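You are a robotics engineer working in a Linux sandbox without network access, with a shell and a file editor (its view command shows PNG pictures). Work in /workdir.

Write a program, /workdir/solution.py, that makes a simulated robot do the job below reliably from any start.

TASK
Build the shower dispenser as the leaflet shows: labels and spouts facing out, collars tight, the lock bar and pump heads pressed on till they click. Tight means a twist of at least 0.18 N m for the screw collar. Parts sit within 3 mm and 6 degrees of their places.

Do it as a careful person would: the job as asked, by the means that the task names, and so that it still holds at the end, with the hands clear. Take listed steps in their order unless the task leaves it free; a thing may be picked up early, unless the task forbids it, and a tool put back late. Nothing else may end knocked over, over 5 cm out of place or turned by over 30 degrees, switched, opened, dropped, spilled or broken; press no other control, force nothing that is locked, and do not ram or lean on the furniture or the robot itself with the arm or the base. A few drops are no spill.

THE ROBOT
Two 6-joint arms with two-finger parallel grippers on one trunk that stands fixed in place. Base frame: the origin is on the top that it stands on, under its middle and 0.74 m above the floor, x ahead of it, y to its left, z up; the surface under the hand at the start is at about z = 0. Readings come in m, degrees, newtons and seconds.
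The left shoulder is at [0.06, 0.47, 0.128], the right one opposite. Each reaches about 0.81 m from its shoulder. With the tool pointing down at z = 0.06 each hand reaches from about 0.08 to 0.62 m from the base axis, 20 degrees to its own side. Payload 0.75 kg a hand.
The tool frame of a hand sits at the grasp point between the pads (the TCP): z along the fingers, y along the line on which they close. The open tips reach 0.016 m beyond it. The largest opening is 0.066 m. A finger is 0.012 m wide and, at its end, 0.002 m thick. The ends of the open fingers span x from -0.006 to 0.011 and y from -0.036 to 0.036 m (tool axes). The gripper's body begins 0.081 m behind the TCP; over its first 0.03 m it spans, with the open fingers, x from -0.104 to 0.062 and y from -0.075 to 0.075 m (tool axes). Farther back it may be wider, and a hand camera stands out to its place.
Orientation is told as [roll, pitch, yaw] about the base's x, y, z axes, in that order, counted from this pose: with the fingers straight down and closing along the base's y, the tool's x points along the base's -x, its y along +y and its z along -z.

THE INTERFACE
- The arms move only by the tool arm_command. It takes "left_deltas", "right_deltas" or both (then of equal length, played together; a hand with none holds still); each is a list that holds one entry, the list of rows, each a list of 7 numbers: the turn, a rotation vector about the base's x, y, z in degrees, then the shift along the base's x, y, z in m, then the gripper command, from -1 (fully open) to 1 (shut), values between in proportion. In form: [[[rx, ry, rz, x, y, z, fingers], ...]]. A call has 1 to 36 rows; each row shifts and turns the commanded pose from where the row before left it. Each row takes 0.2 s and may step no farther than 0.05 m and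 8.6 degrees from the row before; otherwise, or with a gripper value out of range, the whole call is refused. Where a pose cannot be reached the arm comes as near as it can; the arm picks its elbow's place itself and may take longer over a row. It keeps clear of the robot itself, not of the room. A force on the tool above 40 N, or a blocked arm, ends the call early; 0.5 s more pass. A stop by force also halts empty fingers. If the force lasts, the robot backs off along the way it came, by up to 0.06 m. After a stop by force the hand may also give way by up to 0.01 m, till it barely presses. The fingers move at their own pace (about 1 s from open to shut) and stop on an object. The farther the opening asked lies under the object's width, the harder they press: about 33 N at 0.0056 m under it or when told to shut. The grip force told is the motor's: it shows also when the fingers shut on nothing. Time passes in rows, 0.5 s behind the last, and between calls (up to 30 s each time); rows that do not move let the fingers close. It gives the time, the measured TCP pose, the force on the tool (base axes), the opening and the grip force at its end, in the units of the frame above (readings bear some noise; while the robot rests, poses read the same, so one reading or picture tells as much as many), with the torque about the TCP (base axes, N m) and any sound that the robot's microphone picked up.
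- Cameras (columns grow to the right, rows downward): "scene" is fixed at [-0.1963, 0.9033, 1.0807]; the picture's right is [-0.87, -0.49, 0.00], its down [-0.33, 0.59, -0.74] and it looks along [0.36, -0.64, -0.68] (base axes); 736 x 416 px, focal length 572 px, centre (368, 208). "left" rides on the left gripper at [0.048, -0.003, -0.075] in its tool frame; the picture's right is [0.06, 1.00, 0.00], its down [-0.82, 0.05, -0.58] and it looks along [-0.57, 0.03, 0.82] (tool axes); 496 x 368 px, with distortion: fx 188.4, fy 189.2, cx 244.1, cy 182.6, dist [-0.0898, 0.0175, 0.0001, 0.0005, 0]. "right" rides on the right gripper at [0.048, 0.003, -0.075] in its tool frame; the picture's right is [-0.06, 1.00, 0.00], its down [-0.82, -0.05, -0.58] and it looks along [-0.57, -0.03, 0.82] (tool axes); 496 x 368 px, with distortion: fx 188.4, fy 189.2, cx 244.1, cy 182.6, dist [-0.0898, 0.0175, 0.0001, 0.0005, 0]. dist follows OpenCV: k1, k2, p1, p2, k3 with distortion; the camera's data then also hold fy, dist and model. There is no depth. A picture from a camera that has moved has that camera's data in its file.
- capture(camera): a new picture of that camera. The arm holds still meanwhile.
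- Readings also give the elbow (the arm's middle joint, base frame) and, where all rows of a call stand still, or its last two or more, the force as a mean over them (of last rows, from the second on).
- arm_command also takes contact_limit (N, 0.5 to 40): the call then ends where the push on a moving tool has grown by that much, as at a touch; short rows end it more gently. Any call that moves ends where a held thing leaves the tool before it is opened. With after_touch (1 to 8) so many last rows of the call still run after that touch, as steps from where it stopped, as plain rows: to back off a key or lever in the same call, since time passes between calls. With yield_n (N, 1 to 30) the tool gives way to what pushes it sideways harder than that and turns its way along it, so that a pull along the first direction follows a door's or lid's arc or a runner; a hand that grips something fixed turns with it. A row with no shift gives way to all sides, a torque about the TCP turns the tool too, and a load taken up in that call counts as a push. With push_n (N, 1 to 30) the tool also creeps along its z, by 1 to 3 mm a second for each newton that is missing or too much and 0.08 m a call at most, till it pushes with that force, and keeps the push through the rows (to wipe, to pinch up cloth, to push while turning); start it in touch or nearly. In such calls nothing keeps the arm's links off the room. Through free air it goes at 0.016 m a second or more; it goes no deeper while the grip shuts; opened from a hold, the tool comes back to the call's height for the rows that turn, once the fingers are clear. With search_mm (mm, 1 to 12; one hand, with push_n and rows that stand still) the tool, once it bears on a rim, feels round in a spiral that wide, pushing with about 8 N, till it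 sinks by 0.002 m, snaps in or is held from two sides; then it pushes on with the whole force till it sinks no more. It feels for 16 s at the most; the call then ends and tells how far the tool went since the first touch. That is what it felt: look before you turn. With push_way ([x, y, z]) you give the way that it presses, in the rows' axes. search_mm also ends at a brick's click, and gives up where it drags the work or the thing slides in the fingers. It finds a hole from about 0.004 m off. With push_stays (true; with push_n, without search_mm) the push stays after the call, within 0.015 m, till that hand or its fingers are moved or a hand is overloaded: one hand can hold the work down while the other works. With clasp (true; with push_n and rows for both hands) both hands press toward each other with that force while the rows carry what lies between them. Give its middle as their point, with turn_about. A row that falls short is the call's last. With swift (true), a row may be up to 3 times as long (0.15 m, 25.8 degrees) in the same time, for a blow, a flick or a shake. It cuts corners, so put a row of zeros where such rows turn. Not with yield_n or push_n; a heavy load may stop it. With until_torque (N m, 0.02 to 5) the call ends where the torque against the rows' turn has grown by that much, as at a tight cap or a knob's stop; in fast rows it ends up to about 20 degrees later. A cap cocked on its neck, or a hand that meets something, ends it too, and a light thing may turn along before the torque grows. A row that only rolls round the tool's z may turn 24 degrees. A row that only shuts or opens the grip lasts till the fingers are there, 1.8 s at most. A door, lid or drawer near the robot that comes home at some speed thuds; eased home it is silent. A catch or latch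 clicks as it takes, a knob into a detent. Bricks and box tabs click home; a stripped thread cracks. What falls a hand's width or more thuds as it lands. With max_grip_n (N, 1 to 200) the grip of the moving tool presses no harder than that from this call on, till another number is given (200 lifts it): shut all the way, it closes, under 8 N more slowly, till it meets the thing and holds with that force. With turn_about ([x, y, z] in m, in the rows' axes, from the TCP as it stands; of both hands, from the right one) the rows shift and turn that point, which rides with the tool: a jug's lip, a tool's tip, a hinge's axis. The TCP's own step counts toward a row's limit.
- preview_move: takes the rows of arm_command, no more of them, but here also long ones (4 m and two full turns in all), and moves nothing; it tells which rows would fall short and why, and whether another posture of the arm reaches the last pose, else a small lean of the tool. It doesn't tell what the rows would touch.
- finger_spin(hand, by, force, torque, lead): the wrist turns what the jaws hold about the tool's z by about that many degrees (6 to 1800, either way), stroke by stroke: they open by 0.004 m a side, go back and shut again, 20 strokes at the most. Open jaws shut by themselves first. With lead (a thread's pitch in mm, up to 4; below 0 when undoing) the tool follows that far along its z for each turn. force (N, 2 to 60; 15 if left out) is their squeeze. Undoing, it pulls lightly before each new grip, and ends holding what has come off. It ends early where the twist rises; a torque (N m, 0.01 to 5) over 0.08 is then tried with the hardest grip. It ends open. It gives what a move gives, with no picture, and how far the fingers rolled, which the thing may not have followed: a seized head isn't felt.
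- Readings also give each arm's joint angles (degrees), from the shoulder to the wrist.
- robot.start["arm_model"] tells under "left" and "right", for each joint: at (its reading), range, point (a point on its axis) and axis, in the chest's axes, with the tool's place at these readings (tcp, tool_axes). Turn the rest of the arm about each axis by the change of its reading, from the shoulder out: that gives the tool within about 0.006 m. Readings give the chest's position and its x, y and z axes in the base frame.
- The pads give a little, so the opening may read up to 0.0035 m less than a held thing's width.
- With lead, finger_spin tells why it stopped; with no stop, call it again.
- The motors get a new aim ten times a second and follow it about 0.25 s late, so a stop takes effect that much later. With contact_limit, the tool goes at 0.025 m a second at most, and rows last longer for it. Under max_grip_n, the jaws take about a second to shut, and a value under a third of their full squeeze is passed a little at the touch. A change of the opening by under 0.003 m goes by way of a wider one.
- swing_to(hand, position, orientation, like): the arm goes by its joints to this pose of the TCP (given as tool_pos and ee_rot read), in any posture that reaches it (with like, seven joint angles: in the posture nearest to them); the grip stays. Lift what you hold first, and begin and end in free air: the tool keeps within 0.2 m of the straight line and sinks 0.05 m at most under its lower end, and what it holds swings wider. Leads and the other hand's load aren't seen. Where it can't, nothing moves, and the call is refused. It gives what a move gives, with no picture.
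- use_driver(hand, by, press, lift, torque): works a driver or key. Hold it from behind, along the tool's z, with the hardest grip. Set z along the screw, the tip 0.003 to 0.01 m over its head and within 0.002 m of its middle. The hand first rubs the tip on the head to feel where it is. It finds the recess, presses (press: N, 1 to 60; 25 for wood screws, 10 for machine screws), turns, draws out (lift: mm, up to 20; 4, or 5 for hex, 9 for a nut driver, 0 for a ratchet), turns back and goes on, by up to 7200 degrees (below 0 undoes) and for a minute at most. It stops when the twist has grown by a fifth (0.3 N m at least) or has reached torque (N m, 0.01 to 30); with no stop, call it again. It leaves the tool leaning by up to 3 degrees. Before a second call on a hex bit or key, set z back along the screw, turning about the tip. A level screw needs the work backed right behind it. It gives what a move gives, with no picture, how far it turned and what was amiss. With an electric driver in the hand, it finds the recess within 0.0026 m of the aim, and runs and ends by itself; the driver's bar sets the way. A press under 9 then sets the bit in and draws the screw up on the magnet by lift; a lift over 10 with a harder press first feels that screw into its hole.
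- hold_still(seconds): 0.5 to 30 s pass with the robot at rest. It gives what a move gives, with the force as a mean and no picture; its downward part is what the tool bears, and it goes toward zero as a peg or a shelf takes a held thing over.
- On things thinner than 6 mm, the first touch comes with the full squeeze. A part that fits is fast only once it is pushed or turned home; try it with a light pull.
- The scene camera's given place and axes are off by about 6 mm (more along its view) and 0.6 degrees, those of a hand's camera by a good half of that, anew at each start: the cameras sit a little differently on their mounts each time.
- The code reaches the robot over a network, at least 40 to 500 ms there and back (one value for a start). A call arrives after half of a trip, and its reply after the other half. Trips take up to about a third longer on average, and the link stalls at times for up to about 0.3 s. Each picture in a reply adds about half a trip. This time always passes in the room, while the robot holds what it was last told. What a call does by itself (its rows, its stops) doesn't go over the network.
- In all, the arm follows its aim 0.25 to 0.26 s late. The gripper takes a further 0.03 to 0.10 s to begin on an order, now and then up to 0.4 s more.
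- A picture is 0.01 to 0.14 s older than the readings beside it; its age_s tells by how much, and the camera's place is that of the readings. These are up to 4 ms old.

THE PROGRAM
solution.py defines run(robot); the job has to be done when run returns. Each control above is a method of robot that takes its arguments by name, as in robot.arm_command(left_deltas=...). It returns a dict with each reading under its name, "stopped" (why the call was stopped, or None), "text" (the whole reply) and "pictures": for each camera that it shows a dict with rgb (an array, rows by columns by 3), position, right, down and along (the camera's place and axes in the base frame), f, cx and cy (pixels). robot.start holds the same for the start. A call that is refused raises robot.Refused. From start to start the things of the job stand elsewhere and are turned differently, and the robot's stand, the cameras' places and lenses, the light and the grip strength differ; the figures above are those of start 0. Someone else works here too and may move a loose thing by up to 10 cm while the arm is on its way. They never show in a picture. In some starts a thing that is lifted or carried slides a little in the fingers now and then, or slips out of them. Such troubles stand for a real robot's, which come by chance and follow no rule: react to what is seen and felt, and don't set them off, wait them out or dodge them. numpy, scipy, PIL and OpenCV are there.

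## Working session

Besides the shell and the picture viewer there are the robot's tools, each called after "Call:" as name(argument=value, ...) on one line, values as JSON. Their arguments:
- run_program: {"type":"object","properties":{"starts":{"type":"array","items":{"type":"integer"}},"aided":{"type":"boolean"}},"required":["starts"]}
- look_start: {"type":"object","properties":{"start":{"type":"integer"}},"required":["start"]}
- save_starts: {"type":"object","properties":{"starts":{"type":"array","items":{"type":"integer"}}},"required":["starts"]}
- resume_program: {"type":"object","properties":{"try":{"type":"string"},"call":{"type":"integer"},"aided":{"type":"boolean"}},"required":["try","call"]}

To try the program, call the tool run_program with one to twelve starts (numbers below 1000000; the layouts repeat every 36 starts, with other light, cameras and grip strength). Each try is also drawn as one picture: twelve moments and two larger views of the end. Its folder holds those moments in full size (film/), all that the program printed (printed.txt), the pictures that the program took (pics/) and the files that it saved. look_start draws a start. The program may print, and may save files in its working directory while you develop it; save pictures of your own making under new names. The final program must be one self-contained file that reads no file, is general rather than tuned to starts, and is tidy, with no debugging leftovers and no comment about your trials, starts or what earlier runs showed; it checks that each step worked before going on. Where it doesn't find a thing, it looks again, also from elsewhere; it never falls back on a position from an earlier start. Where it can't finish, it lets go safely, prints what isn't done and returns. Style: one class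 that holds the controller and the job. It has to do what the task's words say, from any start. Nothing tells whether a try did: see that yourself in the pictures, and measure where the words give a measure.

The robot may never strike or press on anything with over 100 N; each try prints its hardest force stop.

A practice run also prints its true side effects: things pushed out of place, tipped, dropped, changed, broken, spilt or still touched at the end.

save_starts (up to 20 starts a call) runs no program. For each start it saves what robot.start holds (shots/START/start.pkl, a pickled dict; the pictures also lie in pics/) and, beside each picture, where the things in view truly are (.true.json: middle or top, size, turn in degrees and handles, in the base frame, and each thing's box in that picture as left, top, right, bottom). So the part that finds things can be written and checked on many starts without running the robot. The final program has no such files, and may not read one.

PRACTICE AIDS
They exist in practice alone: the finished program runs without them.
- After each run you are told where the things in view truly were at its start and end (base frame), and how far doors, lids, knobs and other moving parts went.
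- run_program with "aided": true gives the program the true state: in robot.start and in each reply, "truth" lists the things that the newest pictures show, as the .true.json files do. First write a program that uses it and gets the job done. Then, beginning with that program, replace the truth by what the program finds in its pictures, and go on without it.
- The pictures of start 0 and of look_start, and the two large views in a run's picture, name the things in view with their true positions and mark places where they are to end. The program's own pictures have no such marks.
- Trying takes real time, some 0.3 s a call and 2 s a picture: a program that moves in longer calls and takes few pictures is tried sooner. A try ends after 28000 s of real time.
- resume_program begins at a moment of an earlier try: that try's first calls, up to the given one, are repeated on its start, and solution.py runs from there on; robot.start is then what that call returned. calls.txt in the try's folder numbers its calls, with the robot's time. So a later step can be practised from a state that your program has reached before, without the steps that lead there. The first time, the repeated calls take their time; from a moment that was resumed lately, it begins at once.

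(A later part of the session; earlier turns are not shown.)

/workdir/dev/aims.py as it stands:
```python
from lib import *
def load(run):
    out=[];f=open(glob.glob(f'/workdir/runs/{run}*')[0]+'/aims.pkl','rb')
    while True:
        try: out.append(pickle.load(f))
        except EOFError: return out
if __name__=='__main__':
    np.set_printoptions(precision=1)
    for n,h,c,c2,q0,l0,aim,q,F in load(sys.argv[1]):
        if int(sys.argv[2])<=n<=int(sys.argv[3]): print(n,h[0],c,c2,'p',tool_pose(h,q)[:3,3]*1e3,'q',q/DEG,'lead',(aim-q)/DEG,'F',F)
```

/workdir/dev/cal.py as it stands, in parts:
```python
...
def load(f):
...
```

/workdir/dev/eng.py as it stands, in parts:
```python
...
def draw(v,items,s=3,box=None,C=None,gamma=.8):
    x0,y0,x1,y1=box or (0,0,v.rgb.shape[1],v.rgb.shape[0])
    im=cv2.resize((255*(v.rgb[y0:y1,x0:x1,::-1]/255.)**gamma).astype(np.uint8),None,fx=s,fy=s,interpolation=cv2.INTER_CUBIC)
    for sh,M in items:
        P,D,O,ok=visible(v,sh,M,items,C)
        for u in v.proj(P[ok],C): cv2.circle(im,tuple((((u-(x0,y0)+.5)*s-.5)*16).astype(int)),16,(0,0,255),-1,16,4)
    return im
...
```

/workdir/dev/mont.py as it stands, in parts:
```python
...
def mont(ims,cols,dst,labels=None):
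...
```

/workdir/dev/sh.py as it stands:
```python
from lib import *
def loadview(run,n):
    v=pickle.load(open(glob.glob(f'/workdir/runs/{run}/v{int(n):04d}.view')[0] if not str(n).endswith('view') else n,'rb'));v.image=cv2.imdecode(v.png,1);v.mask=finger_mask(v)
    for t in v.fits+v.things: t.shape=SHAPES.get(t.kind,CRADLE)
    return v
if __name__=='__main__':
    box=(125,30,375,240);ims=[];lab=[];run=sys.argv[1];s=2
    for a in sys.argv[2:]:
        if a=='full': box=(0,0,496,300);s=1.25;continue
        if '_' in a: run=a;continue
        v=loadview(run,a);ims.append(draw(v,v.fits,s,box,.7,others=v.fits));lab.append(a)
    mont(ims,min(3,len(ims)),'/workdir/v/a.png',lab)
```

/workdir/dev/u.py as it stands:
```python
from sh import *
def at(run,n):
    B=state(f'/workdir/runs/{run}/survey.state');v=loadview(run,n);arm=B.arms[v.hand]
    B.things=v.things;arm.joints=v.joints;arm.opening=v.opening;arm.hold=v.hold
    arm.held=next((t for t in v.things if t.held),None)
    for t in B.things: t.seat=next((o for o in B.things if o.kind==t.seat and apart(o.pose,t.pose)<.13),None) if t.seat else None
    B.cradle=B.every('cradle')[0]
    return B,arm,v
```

```bash
cd /workdir; grep -v "look_at" runs/033_start46/log.txt | tail -22 | cut -c1-170
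```

```text
100 sight/reach_for white m0.85/80 [ 0.1 -0.1 -0.2] [0.2 0.4 0.1] T [0.088, 0.147, 0.071] y179 t0 z0.0 0.4
102 sight/reach_for white m0.83/79 [-0.  -0.  -0.5] [0.5 0.2 0.2] T [0.088, 0.147, 0.071] y179 t0 z0.0 0.6
105 lower (1.1 11.5) (0.6 0.6) [-0.3 -0.5  2.2]
106 shut 26.1 32.6
108 held white m0.83/68 [0.1 0.  0.6] [ 0.1 -0.1  0.4] T [0.089, 0.146, 0.101] y179 t0 z0.03 31.2
112 held white m0.78/67 [ 0.   0.1 -0.3] [-0.2  0.2  0.1] T [0.303, 0.002, 0.127] y-89 t1 z0.056 57.5
112 sight/approach cradle m0.97/159 [ 0.   0.1 -0. ] [-0.   0.   0.4]  0.4
114 held white m0.77/67 [-0.   0.  -0.1] [-0. -0.  0.] T [0.301, 0.0, 0.126] y-89 t0 z0.055 56.1
120 lower (0.3 19.6) (0.9 -6.3) [ 1.7 -4.3 -0.9]
121 held white m0.80/67 [-0.   0.   0.3] [-0.1 -0.1 -0.1] T [0.3, -0.001, 0.097] y-89 t1 z0.026 27.6
130 lower (2.1 6.5) (1.8 3.0) [ 0.6 -0.8 11.3]
130 feel white True 0 (1.8 2.0) [-1.8  0.4  2. ]
134 sight/confirm white m0.81/75 [ 0.2  0.2 -0.1] [ 0.3 -0.1  1. ] T [0.3, -0.001, 0.079] y-90 t0 z0.008 8.0
136 MOVE green right 0.3 l10 y105 z134.5 l10 y105 z134.5  t 240
140 sight/reach_for green m0.84/65 [ 0.  -0.1  0.5] [ 0.3 -0.  -0.1] T [0.137, -0.006, 0.071] y-157 t0 z0.0 0.3
143 sight/reach_for green m0.81/64 [ 0.  -0.1  0.2] [ 0.2  0.1 -0. ] T [0.137, -0.006, 0.071] y-157 t0 z0.0 0.3
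146 lower (3.8 8.4) (1.1 -0.5) [0.9 0.4 1.2]
148 shut 25.3 32.8
149 SETBACK the green slipped out of the fingers 261.9
198 SETBACK the green was not found 379.2
251 SETBACK the green was not found 533.9
251 saved end t 534 cpu 126 MB 357
```

View /workdir/runs/033_start46/film.png

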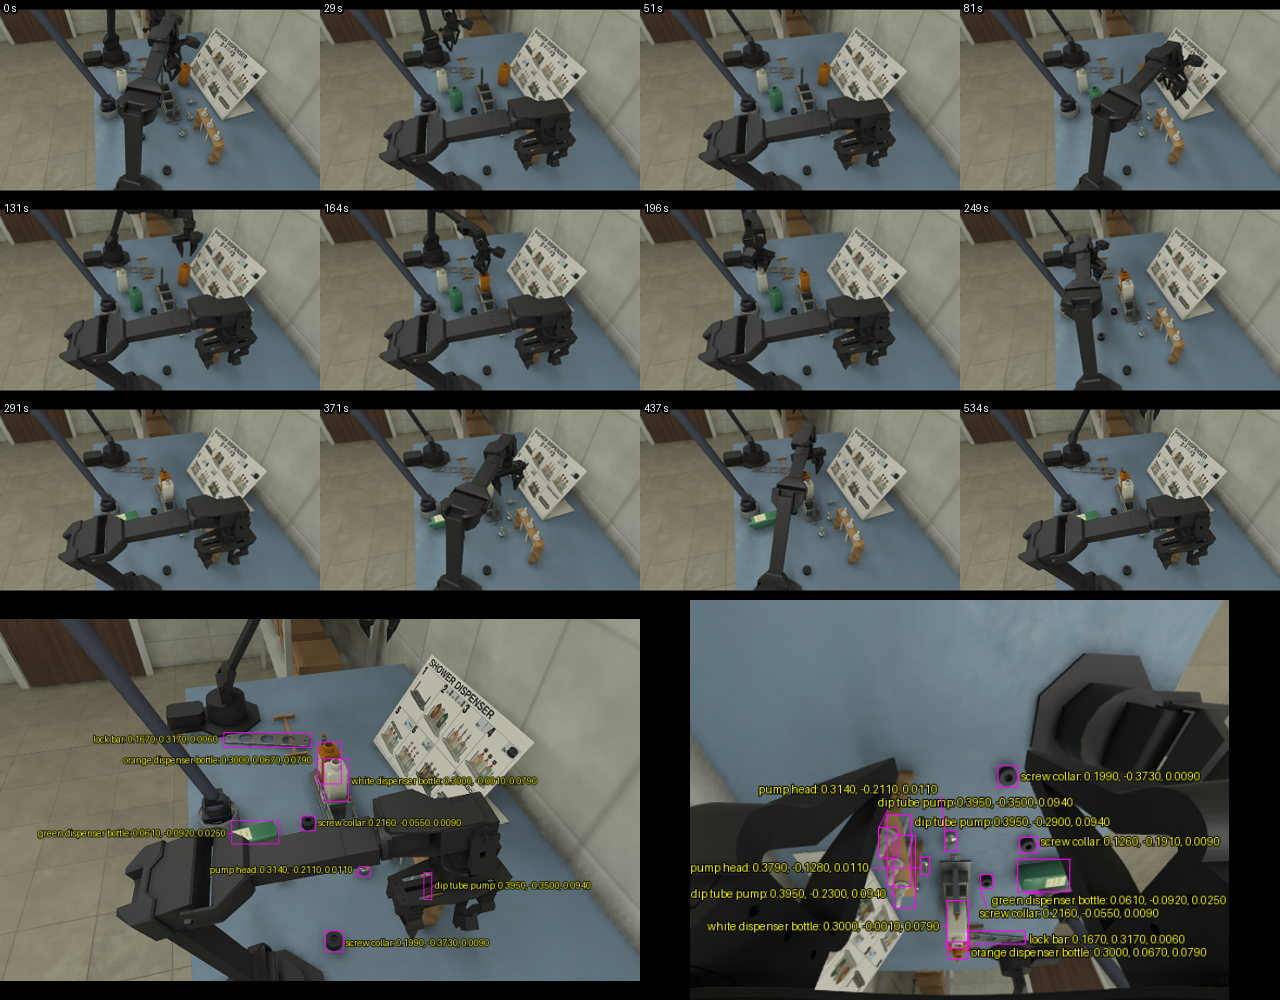

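```bash
cd /workdir; sed -n 144,158p runs/033_start46/calls.txt | cut -c1-260; ls runs/033_start46/ | tr '\n' ' '; cd dev; python3 aims.py 033_start46 143 156 | cut -c1-220
```

```text
144 255.4 s arm_command
145 256.6 s arm_command
146 257.8 s arm_command
147 259.1 s arm_command
148 260.3 s arm_command
149 261.9 s arm_command
150 263.1 s arm_command
151 263.9 s swing_to
152 266.1 s arm_command
153 267.5 s arm_command
154 267.6 s capture
155 270.7 s arm_command
156 270.8 s capture
157 276.2 s arm_command
158 280.5 s arm_command
aims.pkl calls.txt end.state film.png log.txt printed.txt solution.py survey.state v0063.view v0065.view v0071.view v0074.view v0076.view v0082.view v0092.view v0095.view v0098.view v0100.view v0102.view v0108.view v0112.view v0114.view v0121.view v0134.view v0136.view v0140.view v0143.view v0154.view v0156.view v0159.view v0162.view v0165.view v0168.view v0171.view v0174.view v0177.view v0180.view v0183.view v0185.view v0189.view v0193.view v0195.view v0198.view v0204.view v0207.view v0210.view v0213.view v0215.view v0217.view v0220.view v0223.view v0226.view v0229.view v0232.view v0235.view v0239.view v0244.view v0248.view v0251.view 144 r follow glide p [136.1   0.4 154.5] q [82.8 17.5 81.1 -4.9 72.2 48.6] lead [ 0.3 -0.4 -0.   0.1  0.7  0.4] F [0.1 1.3 2.4]
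145 r correct lower p [135.9   0.1 148.8] q [82.7 17.7 81.9 -4.8 71.2 48.6] lead [ 0.4 -0.5 -0.1  0.2  0.7  0.7] F [0.6 1.7 2.6]
146 r correct lower p [134.9  -2.  145.5] q [82.7 17.6 82.6 -4.6 71.1 49.1] lead [ 0.4 -0.6 -0.1  0.1  0.6  0.5] F [0.9 0.4 1.2]
147 r correct settle p [133.7  -2.2 145.2] q [82.9 17.7 82.6 -4.6 71.2 49.2] lead [ 0.4 -0.9 -0.1 -0.   0.6  0.5] F [ 0.1 -2.8  0.2]
152 r follow glide p [132.7   1.1 221.6] q [83.  17.3 68.6 -4.2 85.3 47.7] lead [-0.1 -0.1 -1.2  0.1  0.3 -0.5] F [-1.1 -7.7 -3.1]
153 r follow sweep p [121.1  -5.1 226.3] q [82.9 18.6 65.3 -0.8 91.  46.4] lead [-0.4 -0.2 -1.2  0.1  0.4 -0.1] F [-1.7 -8.  -3.8]
155 r follow sweep p [196.6 -45.7 216.3] q [ 70.7  13.9  74.1   3.3  87.6 -11. ] lead [-0.2 -1.4 -0.6  0.3  0.2 -0.5] F [3.2 8.9 2.3]
```

```bash
cd /workdir/dev; mkdir -p ../v; cat > q6.py <<'E'
from u import *
run=sys.argv[1];ims=[]
for n in sys.argv[2:]:
    v=loadview(run,n);ims.append(draw(v,[],1,None,.8))
    print(n,[(t['name'][:12],t['centre'],t['yaw'],t['tilt']) for t in v.truth if 'green' in t['name']])
mont(ims,3,'/workdir/v/a.png',sys.argv[2:])
E
python3 q6.py 033_start46 143 154 156; cd ..; grep -h "SETBACK" runs/0[23]*/log.txt | sed 's/^[0-9]* SETBACK //; s/ [0-9.]*$//' | sort | uniq -c | sort -rn | head -40; grep -n "slipped out\|slid in" runs/0[23]*/log.txt | cut -c1-120
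```

```text
143 [('green dispen', [0.137, -0.006, 0.071], -157.0, 0)]
154 [('green dispen', [0.061, -0.092, 0.025], 97.0, 90)]
156 [('green dispen', [0.061, -0.092, 0.025], 97.0, 90)]
     21 no grasp brings the bar to its place
     13 the collar is not where it was
     12 the head is not where it was
     11 no grasp brings the collar to its place
     10 the pump was not found
      8 the fingers were held up over the bar
      7 the bar slipped out of the fingers
      6 the pump is not where it was put
      6 the fingers were held up over the head
      6 the bar is not where it was
      6 the bar does not go into its place
      6 no grasp brings the head to its place
      4 the right arm finds no free way
      4 the bar was not found
      4 no hand can look there
      3 the pump does not go into its place
      3 the collar was not found
      2 the white slipped out of the fingers
      2 the white bottle's label was not found
      2 the white bottle's label does not face out
      2 the spout does not face out
      2 the rack was not found
      2 the left arm finds no free way
      2 the head slid in the fingers
      2 the head does not go into its place
      2 the green was not found
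      2 the green does not go into its place
      2 the green bottle's label was not found
      2 the fingers were held up over the collar
      2 the fingers came off the collar
      2 the collar does not go into its place
      2 the bar sits badly in the fingers
      1 there is no place to set the head down
      1 the white does not go into its place
      1 the pump is not where it was
      1 the orange slipped out of the fingers
      1 the orange does not go into its place
      1 the left arm was stopped on its way
      1 the head is not where it was put
      1 the green slipped out of the fingers
runs/021_start13/log.txt:43:128 SETBACK the white slipped out of the fingers 233.4
runs/023_start2/log.txt:196:544 SETBACK the bar slipped out of the fingers 960.4
runs/025_start1/log.txt:24:71 SETBACK the orange slipped out of the fingers 174.2
runs/027_start18/log.txt:270:735 SETBACK the bar slipped out of the fingers 1309.9
runs/027_start18/log.txt:314:835 SETBACK the bar slipped out of the fingers 1477.7
runs/027_start18/log.txt:360:962 SETBACK the bar slipped out of the fingers 1691.0
runs/030_start20/log.txt:59:157 SETBACK the green slid in the fingers 288.1
runs/030_start21/log.txt:443:1448 SETBACK the head slid in the fingers 2510.0
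runs/030_start24/log.txt:282:868 SETBACK the bar slipped out of the fingers 1625.0
runs/030_start27/log.txt:231:580 SETBACK the bar slipped out of the fingers 1082.7
runs/031_start35/log.txt:41:112 SETBACK the white slipped out of the fingers 224.7
runs/032_start35/log.txt:265:763 SETBACK the bar slipped out of the fingers 1296.3
runs/033_start46/log.txt:54:149 SETBACK the green slipped out of the fingers 261.9
runs/033_start65/log.txt:321:969 SETBACK the head slid in the fingers 1691.3
```

View /workdir/v/a.png

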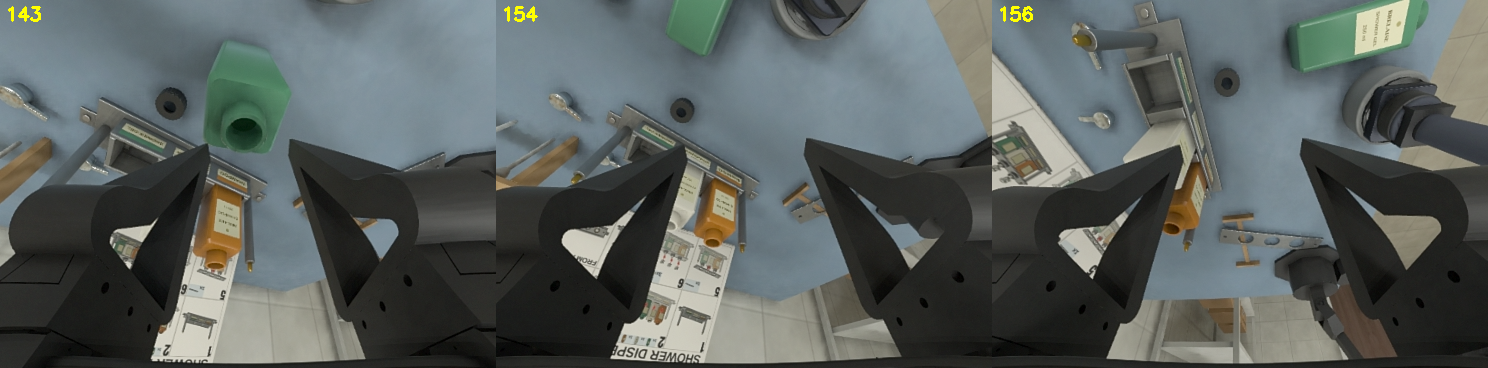

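```bash
cd /workdir; for x in 021_start13:43 025_start1:24 031_start35:41 030_start20:59; do r=${x%:*}; n=${x#*:}; echo == $r; sed -n "$((n-12)),$((n+3))p" runs/$r/log.txt | grep "MOVE\|shut\|held\|SETB\|add\|#\|lower" | cut -c1-150; done; python3 - <<'E'
import pickle,sys,numpy as np
np.set_printoptions(suppress=True,precision=1)
f=open('/workdir/runs/033_start46/aims.pkl','rb')
while True:
    try: a=pickle.load(f)
    except EOFError: break
    if 137<=a[0]<=153: print(a[0],a[2],a[3],a[-1])
E
```

```text
== 021_start13
96 lower (0.4 19.3) (1.5 -5.0) [ 1.3 -3.6  1.8]
98 held orange m0.87/25 [ 0.2 -1.6  0.5] [4.2 0.5 2.2] T [0.3, -0.031, 0.085] y-90 t1 z0.014
102 lower (3.4 7.9) (2.4 4.4) [-1.1  1.9 14.7]
104   # swing_to {'stopped': 'stopped (left hand): the force on the tool passed its limit at 46 N (the readings are from after the stop)', 'stopped (l
118 MOVE white left 2.6 (8 5) (8 5)  t 219
123 lower (0.4 10.1) (0.8 -2.2) [ 1.  -1.   2.5]
127 shut 25.2 32.7
128 SETBACK the white slipped out of the fingers 233.4
134 add white [423.8 306.5   0.3] 34 0 m0.89/60 T [0.424, 0.304, 0.071] y124 t0 z0.0
== 025_start1
60 add collar [ 254.4 -501.5   -0.2] 0 0 m0.88/221 T [0.252, -0.502, 0.009] y-121 t0 z0.0
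60 add collar [186.3 -36.8  -0. ] 0 0 m0.94/481 T [0.184, -0.038, 0.009] y48 t0 z0.0
60 add collar [ 373.3 -144.8   -0.1] 0 0 m0.93/463 T [0.371, -0.146, 0.009] y125 t0 z0.0
60 add head [ 426.5 -201.9   -0.1] -90 0 m0.91/422 T [0.424, -0.191, 0.011] y180 t0 z0.0
60 add head [ 190.5 -235.     0.2] -98 0 m0.82/467 T [0.19, -0.223, 0.011] y171 t0 z0.0
60 add head [ 302.8 -431.4   -0.2] -158 0 m0.86/166 T [0.312, -0.427, 0.011] y112 t0 z0.0
60 MOVE orange left 0.6 (1 20) (1 20)  t 125
68 lower (0.9 9.0) (2.1 -0.9) [-4.8  4.4 -1. ]
70 shut 25.9 24.3
71 SETBACK the orange slipped out of the fingers 174.2
76 add orange [403.2 106.7  -0. ] -17 0 m0.79/80 T [0.402, 0.106, 0.071] y-106 t0 z0.0
== 031_start35
88 held orange m0.75/66 [-0.  -0.  -0.8] [-0.1  0.1  0.1] T [0.299, 0.067, 0.101] y-90 t0 z0.031 32.2
91 lower (3.0 8.7) (1.3 2.6) [ 0.5 -0.2 12.9]
98 MOVE white left 0.2 l10 y255 z134.5 l10 y255 z134.5  t 195
107 lower (1.2 11.1) (0.5 -1.4) [-1.3  1.7  0.4]
108 shut 25.0 32.8
110 held white m0.34/38 [0.2 1.1 0.2] [-3.1  0.5 -0.4] T [0.138, 0.159, 0.072] y-31 t4 z0.0 32.1
111   # arm_command {'stopped': 'stopped in row 1 (left hand): the held thing left the tool'}
112 SETBACK the white slipped out of the fingers 224.7
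117 add white [146.4 164.6   0.1] -30 0 m0.91/65 T [0.14, 0.163, 0.071] y-31 t0 z0.0
117 MOVE white left 0.4 l10 y270 z134.5 l10 y270 z134.5  t 233
== 030_start20
135 MOVE green left 0.9 l20 y300 z134.5 l20 y300 z134.5  t 257
142 lower (0.9 11.5) (0.9 -0.4) [ 0.8 -0.3  2.3]
143 shut 25.8 33.3
145 held green m0.76/70 [ 0.3  0.5 -0.8] [-1.3  0.7 -7.1] T [0.387, 0.371, 0.095] y-55 t1 z0.024 25.4
147 held green m0.77/68 [ 0.  -0.  -0.1] [-0.   0.1  0. ] T [0.36, 0.381, 0.115] y-54 t0 z0.044 45.1
153 lower (1.1 15.1) (2.3 3.2) [-0.9  0.  10.1]
157 SETBACK the green slid in the fingers 288.1
160 MOVE green left 1.2 l20 y315 z134.5 l20 y315 z134.5  t 292
137 follow sweep [ 0.6 -0.1 -2.9]
138 follow sweep [-1.  -6.2 -2.9]
139 follow sweep [1.3 9.1 2.3]
141 correct settle [1.3 8.3 1.3]
142 follow glide [1.3 5.8 1.2]
144 follow glide [0.1 1.3 2.4]
145 correct lower [0.6 1.7 2.6]
146 correct lower [0.9 0.4 1.2]
147 correct settle [ 0.1 -2.8  0.2]
152 follow glide [-1.1 -7.7 -3.1]
153 follow sweep [-1.7 -8.  -3.8]
```

```bash
cd /workdir; for s in 31 43 51 65 33; do echo == $s; grep -n "MOVE\|SETB" runs/033_start$s/log.txt | cut -c1-120 | awk 'NR>9'; done
```

```text
== 31
221:637 MOVE bar left 7.1 l-0 y270 z6.8 l0 y90 z6.8 RELAY [180.  304.7  13.4] t 1171
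231:661 SETBACK no hand can look there 1225.3
232:664 MOVE bar left 4.6 l-0 y270 z8.5 l-0 y90 z8.5 RELAY [180.  304.7  13.4] t 1230
234:666 SETBACK the bar is not where it was 1242.9
237:672 MOVE bar left 4.8 l-10 y270 z8.5 l-10 y90 z8.5 RELAY [190.9 320.8  13.4] t 1253
246:697 MOVE bar left 4.4 l-20 y270 z-2.0 l-20 y90 z-2.0  t 1298
253:715 SETBACK the bar sits badly in the fingers 1344.6
257:726 MOVE bar left 4.5 l-0 y90 z8.5 l-0 y90 z8.5 RELAY [180.  304.7  13.4] t 1365
267:755 SETBACK no hand can look there 1421.9
268:758 MOVE bar left 2.1 l-0 y90 z-2.0 l-0 y90 z-2.0  t 1427
270:760 SETBACK the bar is not where it was 1428.8
273:766 MOVE bar left 1.6 l-0 y90 z-2.0 l-0 y270 z-2.0  t 1438
286:798 MOVE head right 5.3 l-30 y142 z13.0 l-30 y142 z13.0 RELAY [350.6  -1.5   0. ] t 1497
295:824 MOVE head left 0.1 l-0 y180 z13.0 l-0 y180 z13.0  t 1556
311:861 MOVE head right 0.4 l10 y24 z13.0 l10 y24 z13.0  t 1622
328:896 MOVE head right 0.4 l-10 y204 z13.0 l-10 y204 z13.0  t 1692
== 43
239:629 MOVE bar left 5.4 l-0 y270 z8.5 l-0 y90 z8.5 RELAY [229.6 257.1  13.7] t 1036
249:658 SETBACK no hand can look there 1097.3
250:661 MOVE bar left 2.6 l-20 y270 z-2.0 l-20 y90 z-2.0  t 1101
253:665 SETBACK the bar is not where it was 1106.0
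256:671 MOVE bar left 6.2 l-0 y270 z8.5 l-0 y90 z8.5 RELAY [251.3 289.3  13.7] t 1114
258:674 SETBACK the bar is not where it was 1136.2
261:680 MOVE bar left 4.9 l-20 y90 z1.0 l-20 y90 z1.0  t 1144
274:711 MOVE head right 4.3 l-20 y142 z13.0 l-20 y142 z13.0 RELAY [106.6  15.3   0. ] t 1205
283:736 MOVE head left 0.3 l-10 y180 z13.0 l-10 y180 z13.0  t 1255
293:760 SETBACK no hand can look there 1294.9
294:763 MOVE head left 0.5 l-10 y180 z13.0 l-10 y180 z13.0  t 1299
296:765 SETBACK the head is not where it was 1301.0
299:771 MOVE head left 0.6 l-10 y168 z13.0 l-10 y168 z13.0  t 1309
316:807 MOVE head right 0.1 l-0 y24 z13.0 l-0 y24 z13.0  t 1364
348:870 SETBACK the head does not go into its place 1466.2
353:886 MOVE head right 0.2 l-0 y24 z13.0 l-0 y24 z13.0  t 1492
355:888 SETBACK the head is not where it was 1493.9
358:894 MOVE head right 0.7 l10 y348 z13.0 l10 y348 z13.0  t 1503
375:934 MOVE head right 0.1 l-0 y360 z13.0 l-0 y360 z13.0  t 1561
== 51
203:545 MOVE collar right 0.2 l-10 y40 z11.5 l-10 y50 z11.5  t 861
241:632 MOVE bar right 2.7 l-0 y90 z1.0 l-0 y90 z1.0  t 1006
254:662 MOVE head right 0.1 l-0 y336 z13.0 l-0 y336 z13.0  t 1047
269:698 MOVE head right 0.3 l-10 y204 z13.0 l-10 y204 z13.0  t 1096
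291:743 MOVE head right 0.0 l-0 y348 z13.0 l-0 y348 z13.0  t 1166
316:791 SETBACK the spout does not face out 1238.3
== 65
208:586 MOVE collar right 1.0 l-20 y30 z11.5 l-20 y200 z11.5  t 1065
250:808 SETBACK the collar is not where it was 1392.4
277:860 MOVE bar left 2.6 l-0 y270 z1.0 l-0 y270 z1.0  t 1508
290:897 MOVE head left 2.1 l30 y348 z13.0 l30 y348 z13.0  t 1568
312:943 MOVE head right 5.1 l-30 y80 z14.0 l-30 y80 z14.0 RELAY [131.1 -66.6   0. ] t 1639
321:969 SETBACK the head slid in the fingers 1691.3
322:972 MOVE head right 5.4 l-30 y100 z14.0 l-30 y100 z14.0 RELAY [115.8 -26.4   0. ] t 1696
331:997 MOVE head right 3.4 l-0 y38 z13.0 l-0 y38 z13.0 RELAY [129.5  90.6   0. ] t 1748
340:1027 MOVE head left 0.2 l-0 y336 z13.0 l-0 y336 z13.0  t 1816
356:1063 MOVE head left 0.2 l-0 y24 z13.0 l-0 y24 z13.0  t 1880
== 33
260:844 MOVE bar left 4.8 l-0 y270 z8.5 l-0 y90 z8.5 RELAY [228.2 304.9  13.6] t 1517
269:871 MOVE bar left 1.7 l-10 y270 z-2.0 l-10 y90 z-2.0  t 1584
282:902 MOVE head left 0.6 l-10 y360 z13.0 l-10 y360 z13.0  t 1640
299:946 MOVE head right 0.6 l10 y24 z13.0 l10 y24 z13.0  t 1725
314:984 MOVE head right 0.1 l-0 y156 z13.0 l-0 y156 z13.0  t 1791
```

```bash
cd /workdir; sed -n 221,273p runs/033_start31/log.txt | cut -c1-160; echo; sed -n 239,261p runs/033_start43/log.txt | cut -c1-160; sed -n 283,299p runs/033_start43/log.txt | cut -c1-160
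```

```text
637 MOVE bar left 7.1 l-0 y270 z6.8 l0 y90 z6.8 RELAY [180.  304.7  13.4] t 1171
642 sight/reach_for bar m0.95/90 [0.3 0.1 0. ] [-0.3  0.7  0.1] T [0.153, 0.188, 0.011] y-172 t18 z0.0 8.2
644 sight/reach_for bar m0.86/74 [ 0.2  0.2 -0. ] [ 0.4 -0.2 -0.1] T [0.153, 0.188, 0.011] y-172 t18 z0.0 8.1
646 lower (3.1 7.7) (0.7 0.5) [ 1.5 -1.3  7.7]
647 shut 53.6 32.5
649 held bar m0.88/69 [ 0.1  0.2 -0.4] [-0.2  0.1 -0.5] T [0.154, 0.188, 0.037] y-172 t18 z0.025 33.4
652 held bar m0.84/68 [ 0.5 -0.1  0.1] [-0.1 -0.1  0.5] T [0.188, 0.347, 0.061] y-93 t11 z0.052 57.6
657 lower (5.2 17.3) (4.4 12.3) [ 9.1  2.5 18.5]
661 sight/confirm bar m0.29/77 [-0.3 -0.6  0.3] [-0.2  0.7 -0.2] T [0.187, 0.354, 0.017] y-95 t0 z0.014 13.3
661 look_at confirm
661 SETBACK no hand can look there 1225.3
664 MOVE bar left 4.6 l-0 y270 z8.5 l-0 y90 z8.5 RELAY [180.  304.7  13.4] t 1230
666 sight/reach_for bar m0.34/76 [-0.5 -0.6  0.3] [-0.5  0.6 -0.4] T [0.187, 0.354, 0.017] y-95 t0 z0.014 13.1
666 SETBACK the bar is not where it was 1242.9
669 look_at seek
672 add bar [185.4 356.6   5.8] -5 5 m0.88/116 T [0.187, 0.354, 0.017] y-95 t0 z0.014
672 MOVE bar left 4.8 l-10 y270 z8.5 l-10 y90 z8.5 RELAY [190.9 320.8  13.4] t 1253
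675 sight/reach_for bar m0.57/79 [-0.5 -0.8  0.2] [ 1.8 -1.   5.3] T [0.187, 0.354, 0.017] y-95 t0 z0.014 11.1
677 sight/reach_for bar m0.87/76 [-2.6 -1.9  0.1] [ 0.1 -0.4  2. ] T [0.187, 0.354, 0.017] y-95 t0 z0.014 13.1
681 lower (1.6 11.7) (0.5 -0.7) [-0.8 -0.9  2.5]
682 shut 54.2 32.5
684 held bar m0.82/69 [-0.2 -0.1 -0.1] [ 0.  -0.5 -0.2] T [0.187, 0.354, 0.048] y-95 t0 z0.044 43.7
686 held bar m0.85/69 [-0.2 -0.1  0.1] [-0.1 -0.2 -0.3] T [0.193, 0.369, 0.063] y-91 t2 z0.059 58.5
693 lower (2.5 16.8) (1.4 0.4) [ 0.2 -0.4  1.3]
697 sight/confirm bar m0.65/83 [0.7 0.2 1.8] [-3.   0.9 -2.2] T [0.188, 0.371, 0.014] y-88 t3 z0.004 11.2
697 MOVE bar left 4.4 l-20 y270 z-2.0 l-20 y90 z-2.0  t 1298
699 sight/reach_for bar m0.93/97 [ 2.2 -0.2  0.3] [ 0.4  0.4 -0.2] T [0.188, 0.371, 0.014] y-88 t3 z0.004 10.9
701 sight/reach_for bar m0.88/91 [-0.2 -0.1  0. ] [ 0.  -0.3 -0.2] T [0.188, 0.371, 0.014] y-88 t3 z0.004 10.7
704 lower (2.0 11.5) (1.0 0.8) [ 0.8 -2.   6.2]
708 shut 53.0 32.8
710 held bar m0.76/73 [-19.   -0.5  -0.2] [-0.2 -0.1  1. ] T [0.188, 0.371, 0.044] y-88 t15 z0.008 41.1
715 held bar m0.72/75 [5.  0.4 0.1] [ 0.  -0.6 -3.9] T [0.252, 0.038, 0.203] y90 t6 z0.187 199.6
715 SETBACK the bar sits badly in the fingers 1344.6
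719 held bar m0.82/72 [ 0.  -0.1 -0.1] [-0.   0.2  0.6] T [0.391, 0.084, 0.045] y73 t0 z0.041 42.5
722 lower (1.2 12.1) (0.8 11.9) [-5.4  6.7  8.8]
726 sight/confirm bar m0.95/111 [0.3 0.1 0.4] [-0.5 -1.7  0.3] T [0.379, 0.043, 0.003] y73 t0 z0.0 0.3
726 MOVE bar left 4.5 l-0 y90 z8.5 l-0 y90 z8.5 RELAY [180.  304.7  13.4] t 1365
730 sight/reach_for bar m0.96/97 [-0.3  0.  -0.1] [ 0.2 -0.2 -0. ] T [0.379, 0.043, 0.003] y73 t0 z0.0 0.3
732 sight/reach_for bar m0.90/96 [ 0.   0.1 -0. ] [-0.1  0.2  0. ] T [0.379, 0.043, 0.003] y73 t0 z0.0 0.3
735 lower (0.5 8.8) (2.1 -0.3) [-0.8  1.   8.4]
739 shut 53.8 32.8
741 held bar m0.87/92 [-0.1 -0.  -0.4] [-0.4 -0.3  0.2] T [0.379, 0.042, 0.031] y73 t1 z0.027 28.7
746 held bar m0.80/94 [ 2.9 -0.1 -0.2] [ 0.1  0.1 -3.1] T [0.183, 0.3, 0.06] y86 t3 z0.05 56.6
751 lower (5.5 17.7) (5.4 14.2) [12.2 -3.5 14.7]
755 sight/confirm bar m0.41/98 [ 0.5 -0.3 -2.1] [-2.2  0.9  1.1] T [0.174, 0.305, 0.017] y85 t0 z0.014 14.4
755 look_at confirm
755 SETBACK no hand can look there 1421.9
758 MOVE bar left 2.1 l-0 y90 z-2.0 l-0 y90 z-2.0  t 1427
760 sight/reach_for bar m0.37/87 [ 0.5 -0.3 -2. ] [-2.   0.4  0.9] T [0.174, 0.305, 0.017] y85 t0 z0.014 14.3
760 SETBACK the bar is not where it was 1428.8
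763 look_at seek
766 add bar [174.4 305.8  12.5] -5 2 m0.88/101 T [0.174, 0.305, 0.017] y85 t0 z0.014
766 MOVE bar left 1.6 l-0 y90 z-2.0 l-0 y270 z-2.0  t 1438

629 MOVE bar left 5.4 l-0 y270 z8.5 l-0 y90 z8.5 RELAY [229.6 257.1  13.7] t 1036
633 sight/reach_for bar m0.94/72 [-0.   0.2 -0. ] [-0.5  0.   0. ] T [0.25, 0.371, 0.017] y-95 t0 z0.014 13.2
636 sight/reach_for bar m0.89/72 [0.  0.1 0. ] [-0.1  0.5  0.2] T [0.25, 0.371, 0.017] y-95 t0 z0.014 13.4
640 lower (3.8 11.5) (1.2 -0.9) [ 1.4 -0.5  2.1]
644 shut 53.8 23.1
646 held bar m0.89/67 [0.3 0.1 0.4] [-0.5 -0.3  1.2] T [0.252, 0.371, 0.047] y-95 t0 z0.044 44.2
648 held bar m0.84/67 [-0.2  0.  -0.2] [ 0.4 -0.1 -0.5] T [0.232, 0.296, 0.061] y-90 t0 z0.057 57.4
654 lower (3.6 14.7) (1.0 -0.8) [0.7 0.6 2.8]
658 sight/confirm bar m0.54/72 [-1.1 -0.1  0.1] [-0.9  0.6 -2.8] T [0.229, 0.304, 0.014] y-90 t3 z0.004 11.0
658 look_at confirm
658 SETBACK no hand can look there 1097.3
661 MOVE bar left 2.6 l-20 y270 z-2.0 l-20 y90 z-2.0  t 1101
663 sight/reach_for bar m0.57/93 [-1.  -0.4 -0. ] [-1.1  1.5 -2.3] T [0.229, 0.304, 0.014] y-90 t3 z0.004 11.4
665 sight/reach_for bar m0.55/86 [ 0.2  0.  -0.5] [-0.2 -0.1  0.4] T [0.229, 0.304, 0.014] y-90 t3 z0.004 11.8
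665 SETBACK the bar is not where it was 1106.0
668 look_at seek
671 add bar [228.6 292.6   8.1] 1 3 m0.62/97 T [0.229, 0.304, 0.014] y-90 t3 z0.004
671 MOVE bar left 6.2 l-0 y270 z8.5 l-0 y90 z8.5 RELAY [251.3 289.3  13.7] t 1114
674 sight/reach_for bar m0.54/62 [0.5 0.2 0.1] [-0.2 -0.4  0.5] T [0.229, 0.304, 0.014] y-90 t3 z0.004 8.6
674 SETBACK the bar is not where it was 1136.2
677 look_at seek
680 add bar [228.5 306.9   7.6] 1 1 m0.87/80 T [0.229, 0.304, 0.014] y-90 t3 z0.004
680 MOVE bar left 4.9 l-20 y90 z1.0 l-20 y90 z1.0  t 1144
736 MOVE head left 0.3 l-10 y180 z13.0 l-10 y180 z13.0  t 1255
741 sight/reach_for head m0.88/57 [0. 0. 1.] [0.5 1.3 0.1] T [0.114, 0.01, 0.011] y65 t0 z0.0 -0.0
743 sight/reach_for head m0.84/56 [-0.   0.  -0.6] [-0.2 -0.2 -0. ] T [0.114, 0.01, 0.011] y65 t0 z0.0 -0.1
746 lower (2.3 9.1) (0.7 -2.0) [0.4 0.1 1.3]
747 shut 23.2 23.0
749 held head m0.75/40 [-0.8 -1.8  0.7] [ 2.3 -0.9 -6.2] T [0.114, 0.01, 0.04] y64 t1 z0.029 23.3
751 held head m0.80/43 [-0.3 -0.6  0.7] [ 0.6 -0.3 -4.7] T [0.152, -0.005, 0.058] y64 t3 z0.046 37.2
756 lower (2.1 13.6) (0.4 -0.7) [-0.1  0.1  1.9]
760 sight/confirm head m0.38/56 [0.  0.  0.9] [ 0.8 -1.3 -0. ] T [0.107, 0.012, 0.011] y65 t0 z0.0 -0.1
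760 look_at confirm
760 SETBACK no hand can look there 1294.9
763 MOVE head left 0.5 l-10 y180 z13.0 l-10 y180 z13.0  t 1299
765 sight/reach_for head m0.40/57 [ 0.   0.  -6.4] [ 1.2 -1.  -0. ] T [0.107, 0.012, 0.011] y65 t0 z0.0 -0.1
765 SETBACK the head is not where it was 1301.0
768 look_at seek
771 add head [99.3 19.7 -0. ] 154 0 m0.92/59 T [0.107, 0.012, 0.011] y65 t0 z0.0
771 MOVE head left 0.6 l-10 y168 z13.0 l-10 y168 z13.0  t 1309
```

```bash
cd /workdir; sed -n 316,358p runs/033_start43/log.txt | cut -c1-150; echo; sed -n 291,322p runs/033_start51/log.txt | cut -c1-150; cd dev; cat z.py; python3 z.py 50 4 033_start43 743 749 751 760
```

```text
807 MOVE head right 0.1 l-0 y24 z13.0 l-0 y24 z13.0  t 1364
812 sight/reach_for head m0.69/63 [ 0.   0.  -2.6] [ 0.2 -0.1  0.1] T [0.219, -0.35, 0.011] y-96 t0 z0.0 0.5
814 sight/reach_for head m0.70/62 [-0.  -0.  -0.3] [ 0.5 -0.1 -0.2] T [0.219, -0.35, 0.011] y-96 t0 z0.0 0.3
817 lower (4.3 11.8) (0.5 0.1) [0.6 1.3 3.3]
818 shut 23.1 22.5
820 held head m0.86/40 [ 0.  -0.1  0.4] [ 1.9  0.4 -3.9] T [0.222, -0.349, 0.044] y-97 t0 z0.033 29.0
824 held head m0.70/45 [ 0.  -0.1 -0.1] [ 0.1 -0.   0.2] T [0.301, -0.045, 0.236] y-89 t1 z0.225 
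824 sight/approach pump m0.62/62 [-0.2  0.1 -0. ] [-1.6 -0.3 -0.1] T [0.3, -0.051, 0.106] y-46 t0 z0.024 149.2
826 held head m0.76/45 [ 0. -0.  0.] [-0.   0.   0.1] T [0.284, -0.052, 0.23] y-89 t1 z0.219 
833 lower (0.4 19.1) (0.4 9.0) [1.8 1.8 8.5]
833 feel head True 0 (0.4 8.0) [-0.3 -0.2  8. ]
834 press 10 [-0.1  0.1 -0.4] [ 3.3  5.6 14.6]
835 press 15 [ 0.1  0.  -0.2] [ 1.8  4.5 18.4]
836 press 19 [  0.8   0.2 -10.6] [ 2.2  2.8 11.8]
837   # swing_to {'heard': 'snap'}
838   # arm_command {'heard': 'pop'}
840 held head m0.79/42 [-0.3  0.4  1.1] [ 1.8  0.5 -1.5] T [0.299, -0.047, 0.233] y-89 t2 z0.222 
840 sight/approach pump m0.63/59 [-0.2  0.2 -0. ] [-1.6 -0.5 -0.1] T [0.3, -0.051, 0.106] y-45 t0 z0.024 149.2
842 held head m0.82/43 [-0.1  0.1  0.1] [ 0.1  0.  -0.2] T [0.284, -0.052, 0.231] y-91 t2 z0.22 
849 lower (0.4 18.8) (0.6 6.7) [4.3 9.1 8.5]
849 feel head True 0 (0.6 5.7) [-0.6  0.2  5.7]
850 press 10 [-0.2 -0.2  0.1] [ 3.5  6.6 13.5]
851 press 15 [-0.  -0.  -0.4] [ 3.9  4.3 17.8]
852 press 19 [-0.1 -0.1 -1.2] [ 2.8  3.6 21.7]
856 held head m0.83/41 [-0.3  0.5  1.4] [ 1.4  0.3 -0.5] T [0.299, -0.047, 0.233] y-90 t10 z0.218 
856 sight/approach pump m0.65/58 [-0.1  0.2 -0. ] [-1.5 -0.4 -0.1] T [0.3, -0.051, 0.106] y-45 t0 z0.024 149.2
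858 held head m0.83/44 [-0.1  0.3  0.2] [ 0.3  0.1 -0.4] T [0.283, -0.052, 0.231] y-92 t10 z0.216 
865 lower (0.5 18.9) (1.4 4.4) [ 3.1  6.4 11.1]
865 feel head True 0 (1.4 3.4) [-0.4 -1.3  3.4]
866 press 10 [-0.  -0.2 -0.3] [ 3.1  7.  14.4]
867 press 15 [ 0.8 -0.3 -0.1] [ 0.7  4.3 18.8]
868 press 19 [-1.4  0.7 -9.4] [-0.4  2.7 21.4]
870 SETBACK the head does not go into its place 1466.2
874 held head m0.71/44 [ 0.7 -0.2 -0.8] [ 0.3 -0.1 -3.2] T [0.436, -0.054, 0.055] y-25 t45 z0.028 38.3
879 lower (0.8 11.4) (0.5 0.6) [-2.  -1.9  5.5]
883 sight/confirm head m0.39/64 [-0.  -0.  -4.4] [ 0.5 -0.7 -0.2] T [0.436, -0.069, 0.011] y-36 t0 z0.0 -0.2
883 look_at confirm
886 MOVE head right 0.2 l-0 y24 z13.0 l-0 y24 z13.0  t 1492
888 sight/reach_for head m0.30/62 [-0.  -0.  -1.4] [-1.  -1.2 -0. ] T [0.436, -0.069, 0.011] y-36 t0 z0.0 -0.0
888 SETBACK the head is not where it was 1493.9
891 look_at seek
894 add head [446.8 -54.8  -0. ] 53 0 m0.86/62 T [0.436, -0.069, 0.011] y-36 t0 z0.0
894 MOVE head right 0.7 l10 y348 z13.0 l10 y348 z13.0  t 1503

743 MOVE head right 0.0 l-0 y348 z13.0 l-0 y348 z13.0  t 1166
746 sight/reach_for head m0.80/63 [ 0.  -0.   0.9] [0.3 0.1 0.4] T [0.495, -0.388, 0.011] y-30 t0 z0.0 0.6
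748 sight/reach_for head m0.84/66 [ 0.  -0.   0.2] [-0.3  0.   0.4] T [0.495, -0.388, 0.011] y-30 t0 z0.0 1.0
751 lower (0.5 9.6) (2.5 -2.3) [-4.3 -1.   2. ]
754 shut 24.1 33.2
756 held head m0.93/45 [ 0.4 -0.2 -3.1] [-0.1 -0.2  0.5] T [0.494, -0.389, 0.039] y-29 t0 z0.029 29.7
759 held head m0.84/44 [ 0.1 -0.   0.2] [0.1 0.1 0. ] T [0.318, -0.169, 0.226] y-88 t1 z0.215 
759 sight/approach pump m0.80/61 [-0.  -0.1  0.1] [ 0.4 -1.6  0. ] T [0.3, -0.168, 0.106] y-23 t0 z0.024 147.4
761 held head m0.90/44 [ 0.1  0.2 -0.1] [-0.1  0.1  0.1] T [0.288, -0.168, 0.221] y-88 t1 z0.21 
773   # arm_command {'heard': 'snap'}
773 lower (1.3 19.8) (0.5 3.6) [0.2 0.1 9.3]
773 feel head True 0 (0.5 2.6) [-0.5 -0.   2.6]
777 sight/confirm head m0.55/62 [-0.   0.   3.3] [-0.7 -0.4  0. ] T [0.288, -0.168, 0.187] y-88 t0 z0.176 174.4
777 look_at confirm
780 sight/confirm head m0.76/68 [0.1 0.  1.7] [ 2.9 -4.6  1. ] T [0.288, -0.168, 0.187] y-88 t0 z0.176 175.4
780 look_at fit_head
783 sight/fit_head head m0.45/67 [ 0.1 -0.  -4.5] [-1.4 -0.5 -0.1] T [0.288, -0.168, 0.187] y-88 t0 z0.176 175.3
783 look_at fit_head
785 sight/fit_head head m0.37/62 [-0.   0.  -7.9] [ 0.5 -0.6  0. ] T [0.288, -0.168, 0.187] y-88 t0 z0.176 175.4
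785 look_at fit_head
787 sight/fit_head head m0.43/67 [-0.  -0.  -9.8] [-0.1 -0.3 -0.2] T [0.288, -0.168, 0.187] y-88 t0 z0.176 175.2
787 look_at fit_head
789 sight/fit_head head m0.49/66 [-0.   0.  -7.6] [-0.3 -0.3  0.1] T [0.288, -0.168, 0.187] y-88 t0 z0.176 175.5
789 look_at fit_head
791 sight/fit_head head m0.40/65 [ 0.1 -0.  -6.4] [-0.7  0.8 -0. ] T [0.288, -0.168, 0.187] y-88 t0 z0.176 175.4
791 SETBACK the spout does not face out 1238.3
794 look_at fit_head
796 sight/fit_head head m0.30/63 [-0.  -0.   2.4] [ 0.2 -0.9  0. ] T [0.288, -0.168, 0.187] y-88 t0 z0.176 175.4
796 look_at fit_head
798 sight/fit_head head m0.33/55 [0.  0.  1.7] [-1.6 -1.5  0.1] T [0.288, -0.168, 0.187] y-88 t0 z0.176 175.5
798 look_at fit_head
800 sight/fit_head head m0.62/58 [0.  0.1 0.4] [-0.6  2.2 -0.2] T [0.288, -0.168, 0.187] y-88 t0 z0.176 175.2
"python3 dev/z.py r s RUN n n ... : zoomed crops round the first fit"
from sh import *
r,s=int(sys.argv[1]),float(sys.argv[2]);ims=[];lab=[];k=0;bare=False
for a in sys.argv[3:]:
    if '_' in a: run=a;continue
    if a in 'ABC': k='ABC'.index(a);continue
    if a=='bare': bare=not bare;continue
    v=loadview(run,a);t=v.fits[min(k,len(v.fits)-1)];z={'pump':.025,'head':.01,'collar':.01,'bar':0}.get(t.kind,.12)
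    u=np.clip(project(v,carry(t.pose,np.array([0,0,z]))),r,(496-r,368-r)).astype(int)
    ims.append(draw(v,[] if bare else v.fits,s,(u[0]-r,u[1]-r,u[0]+r,u[1]+r),.7,others=v.fits+[x for x in v.things if not x.held and all(apart(x.pose,f.pose)>.01 or x.kind!=f.kind for f in v.fits)]));lab.append(a)
mont(ims,min(4,len(ims)),'/workdir/v/a.png',lab)
```

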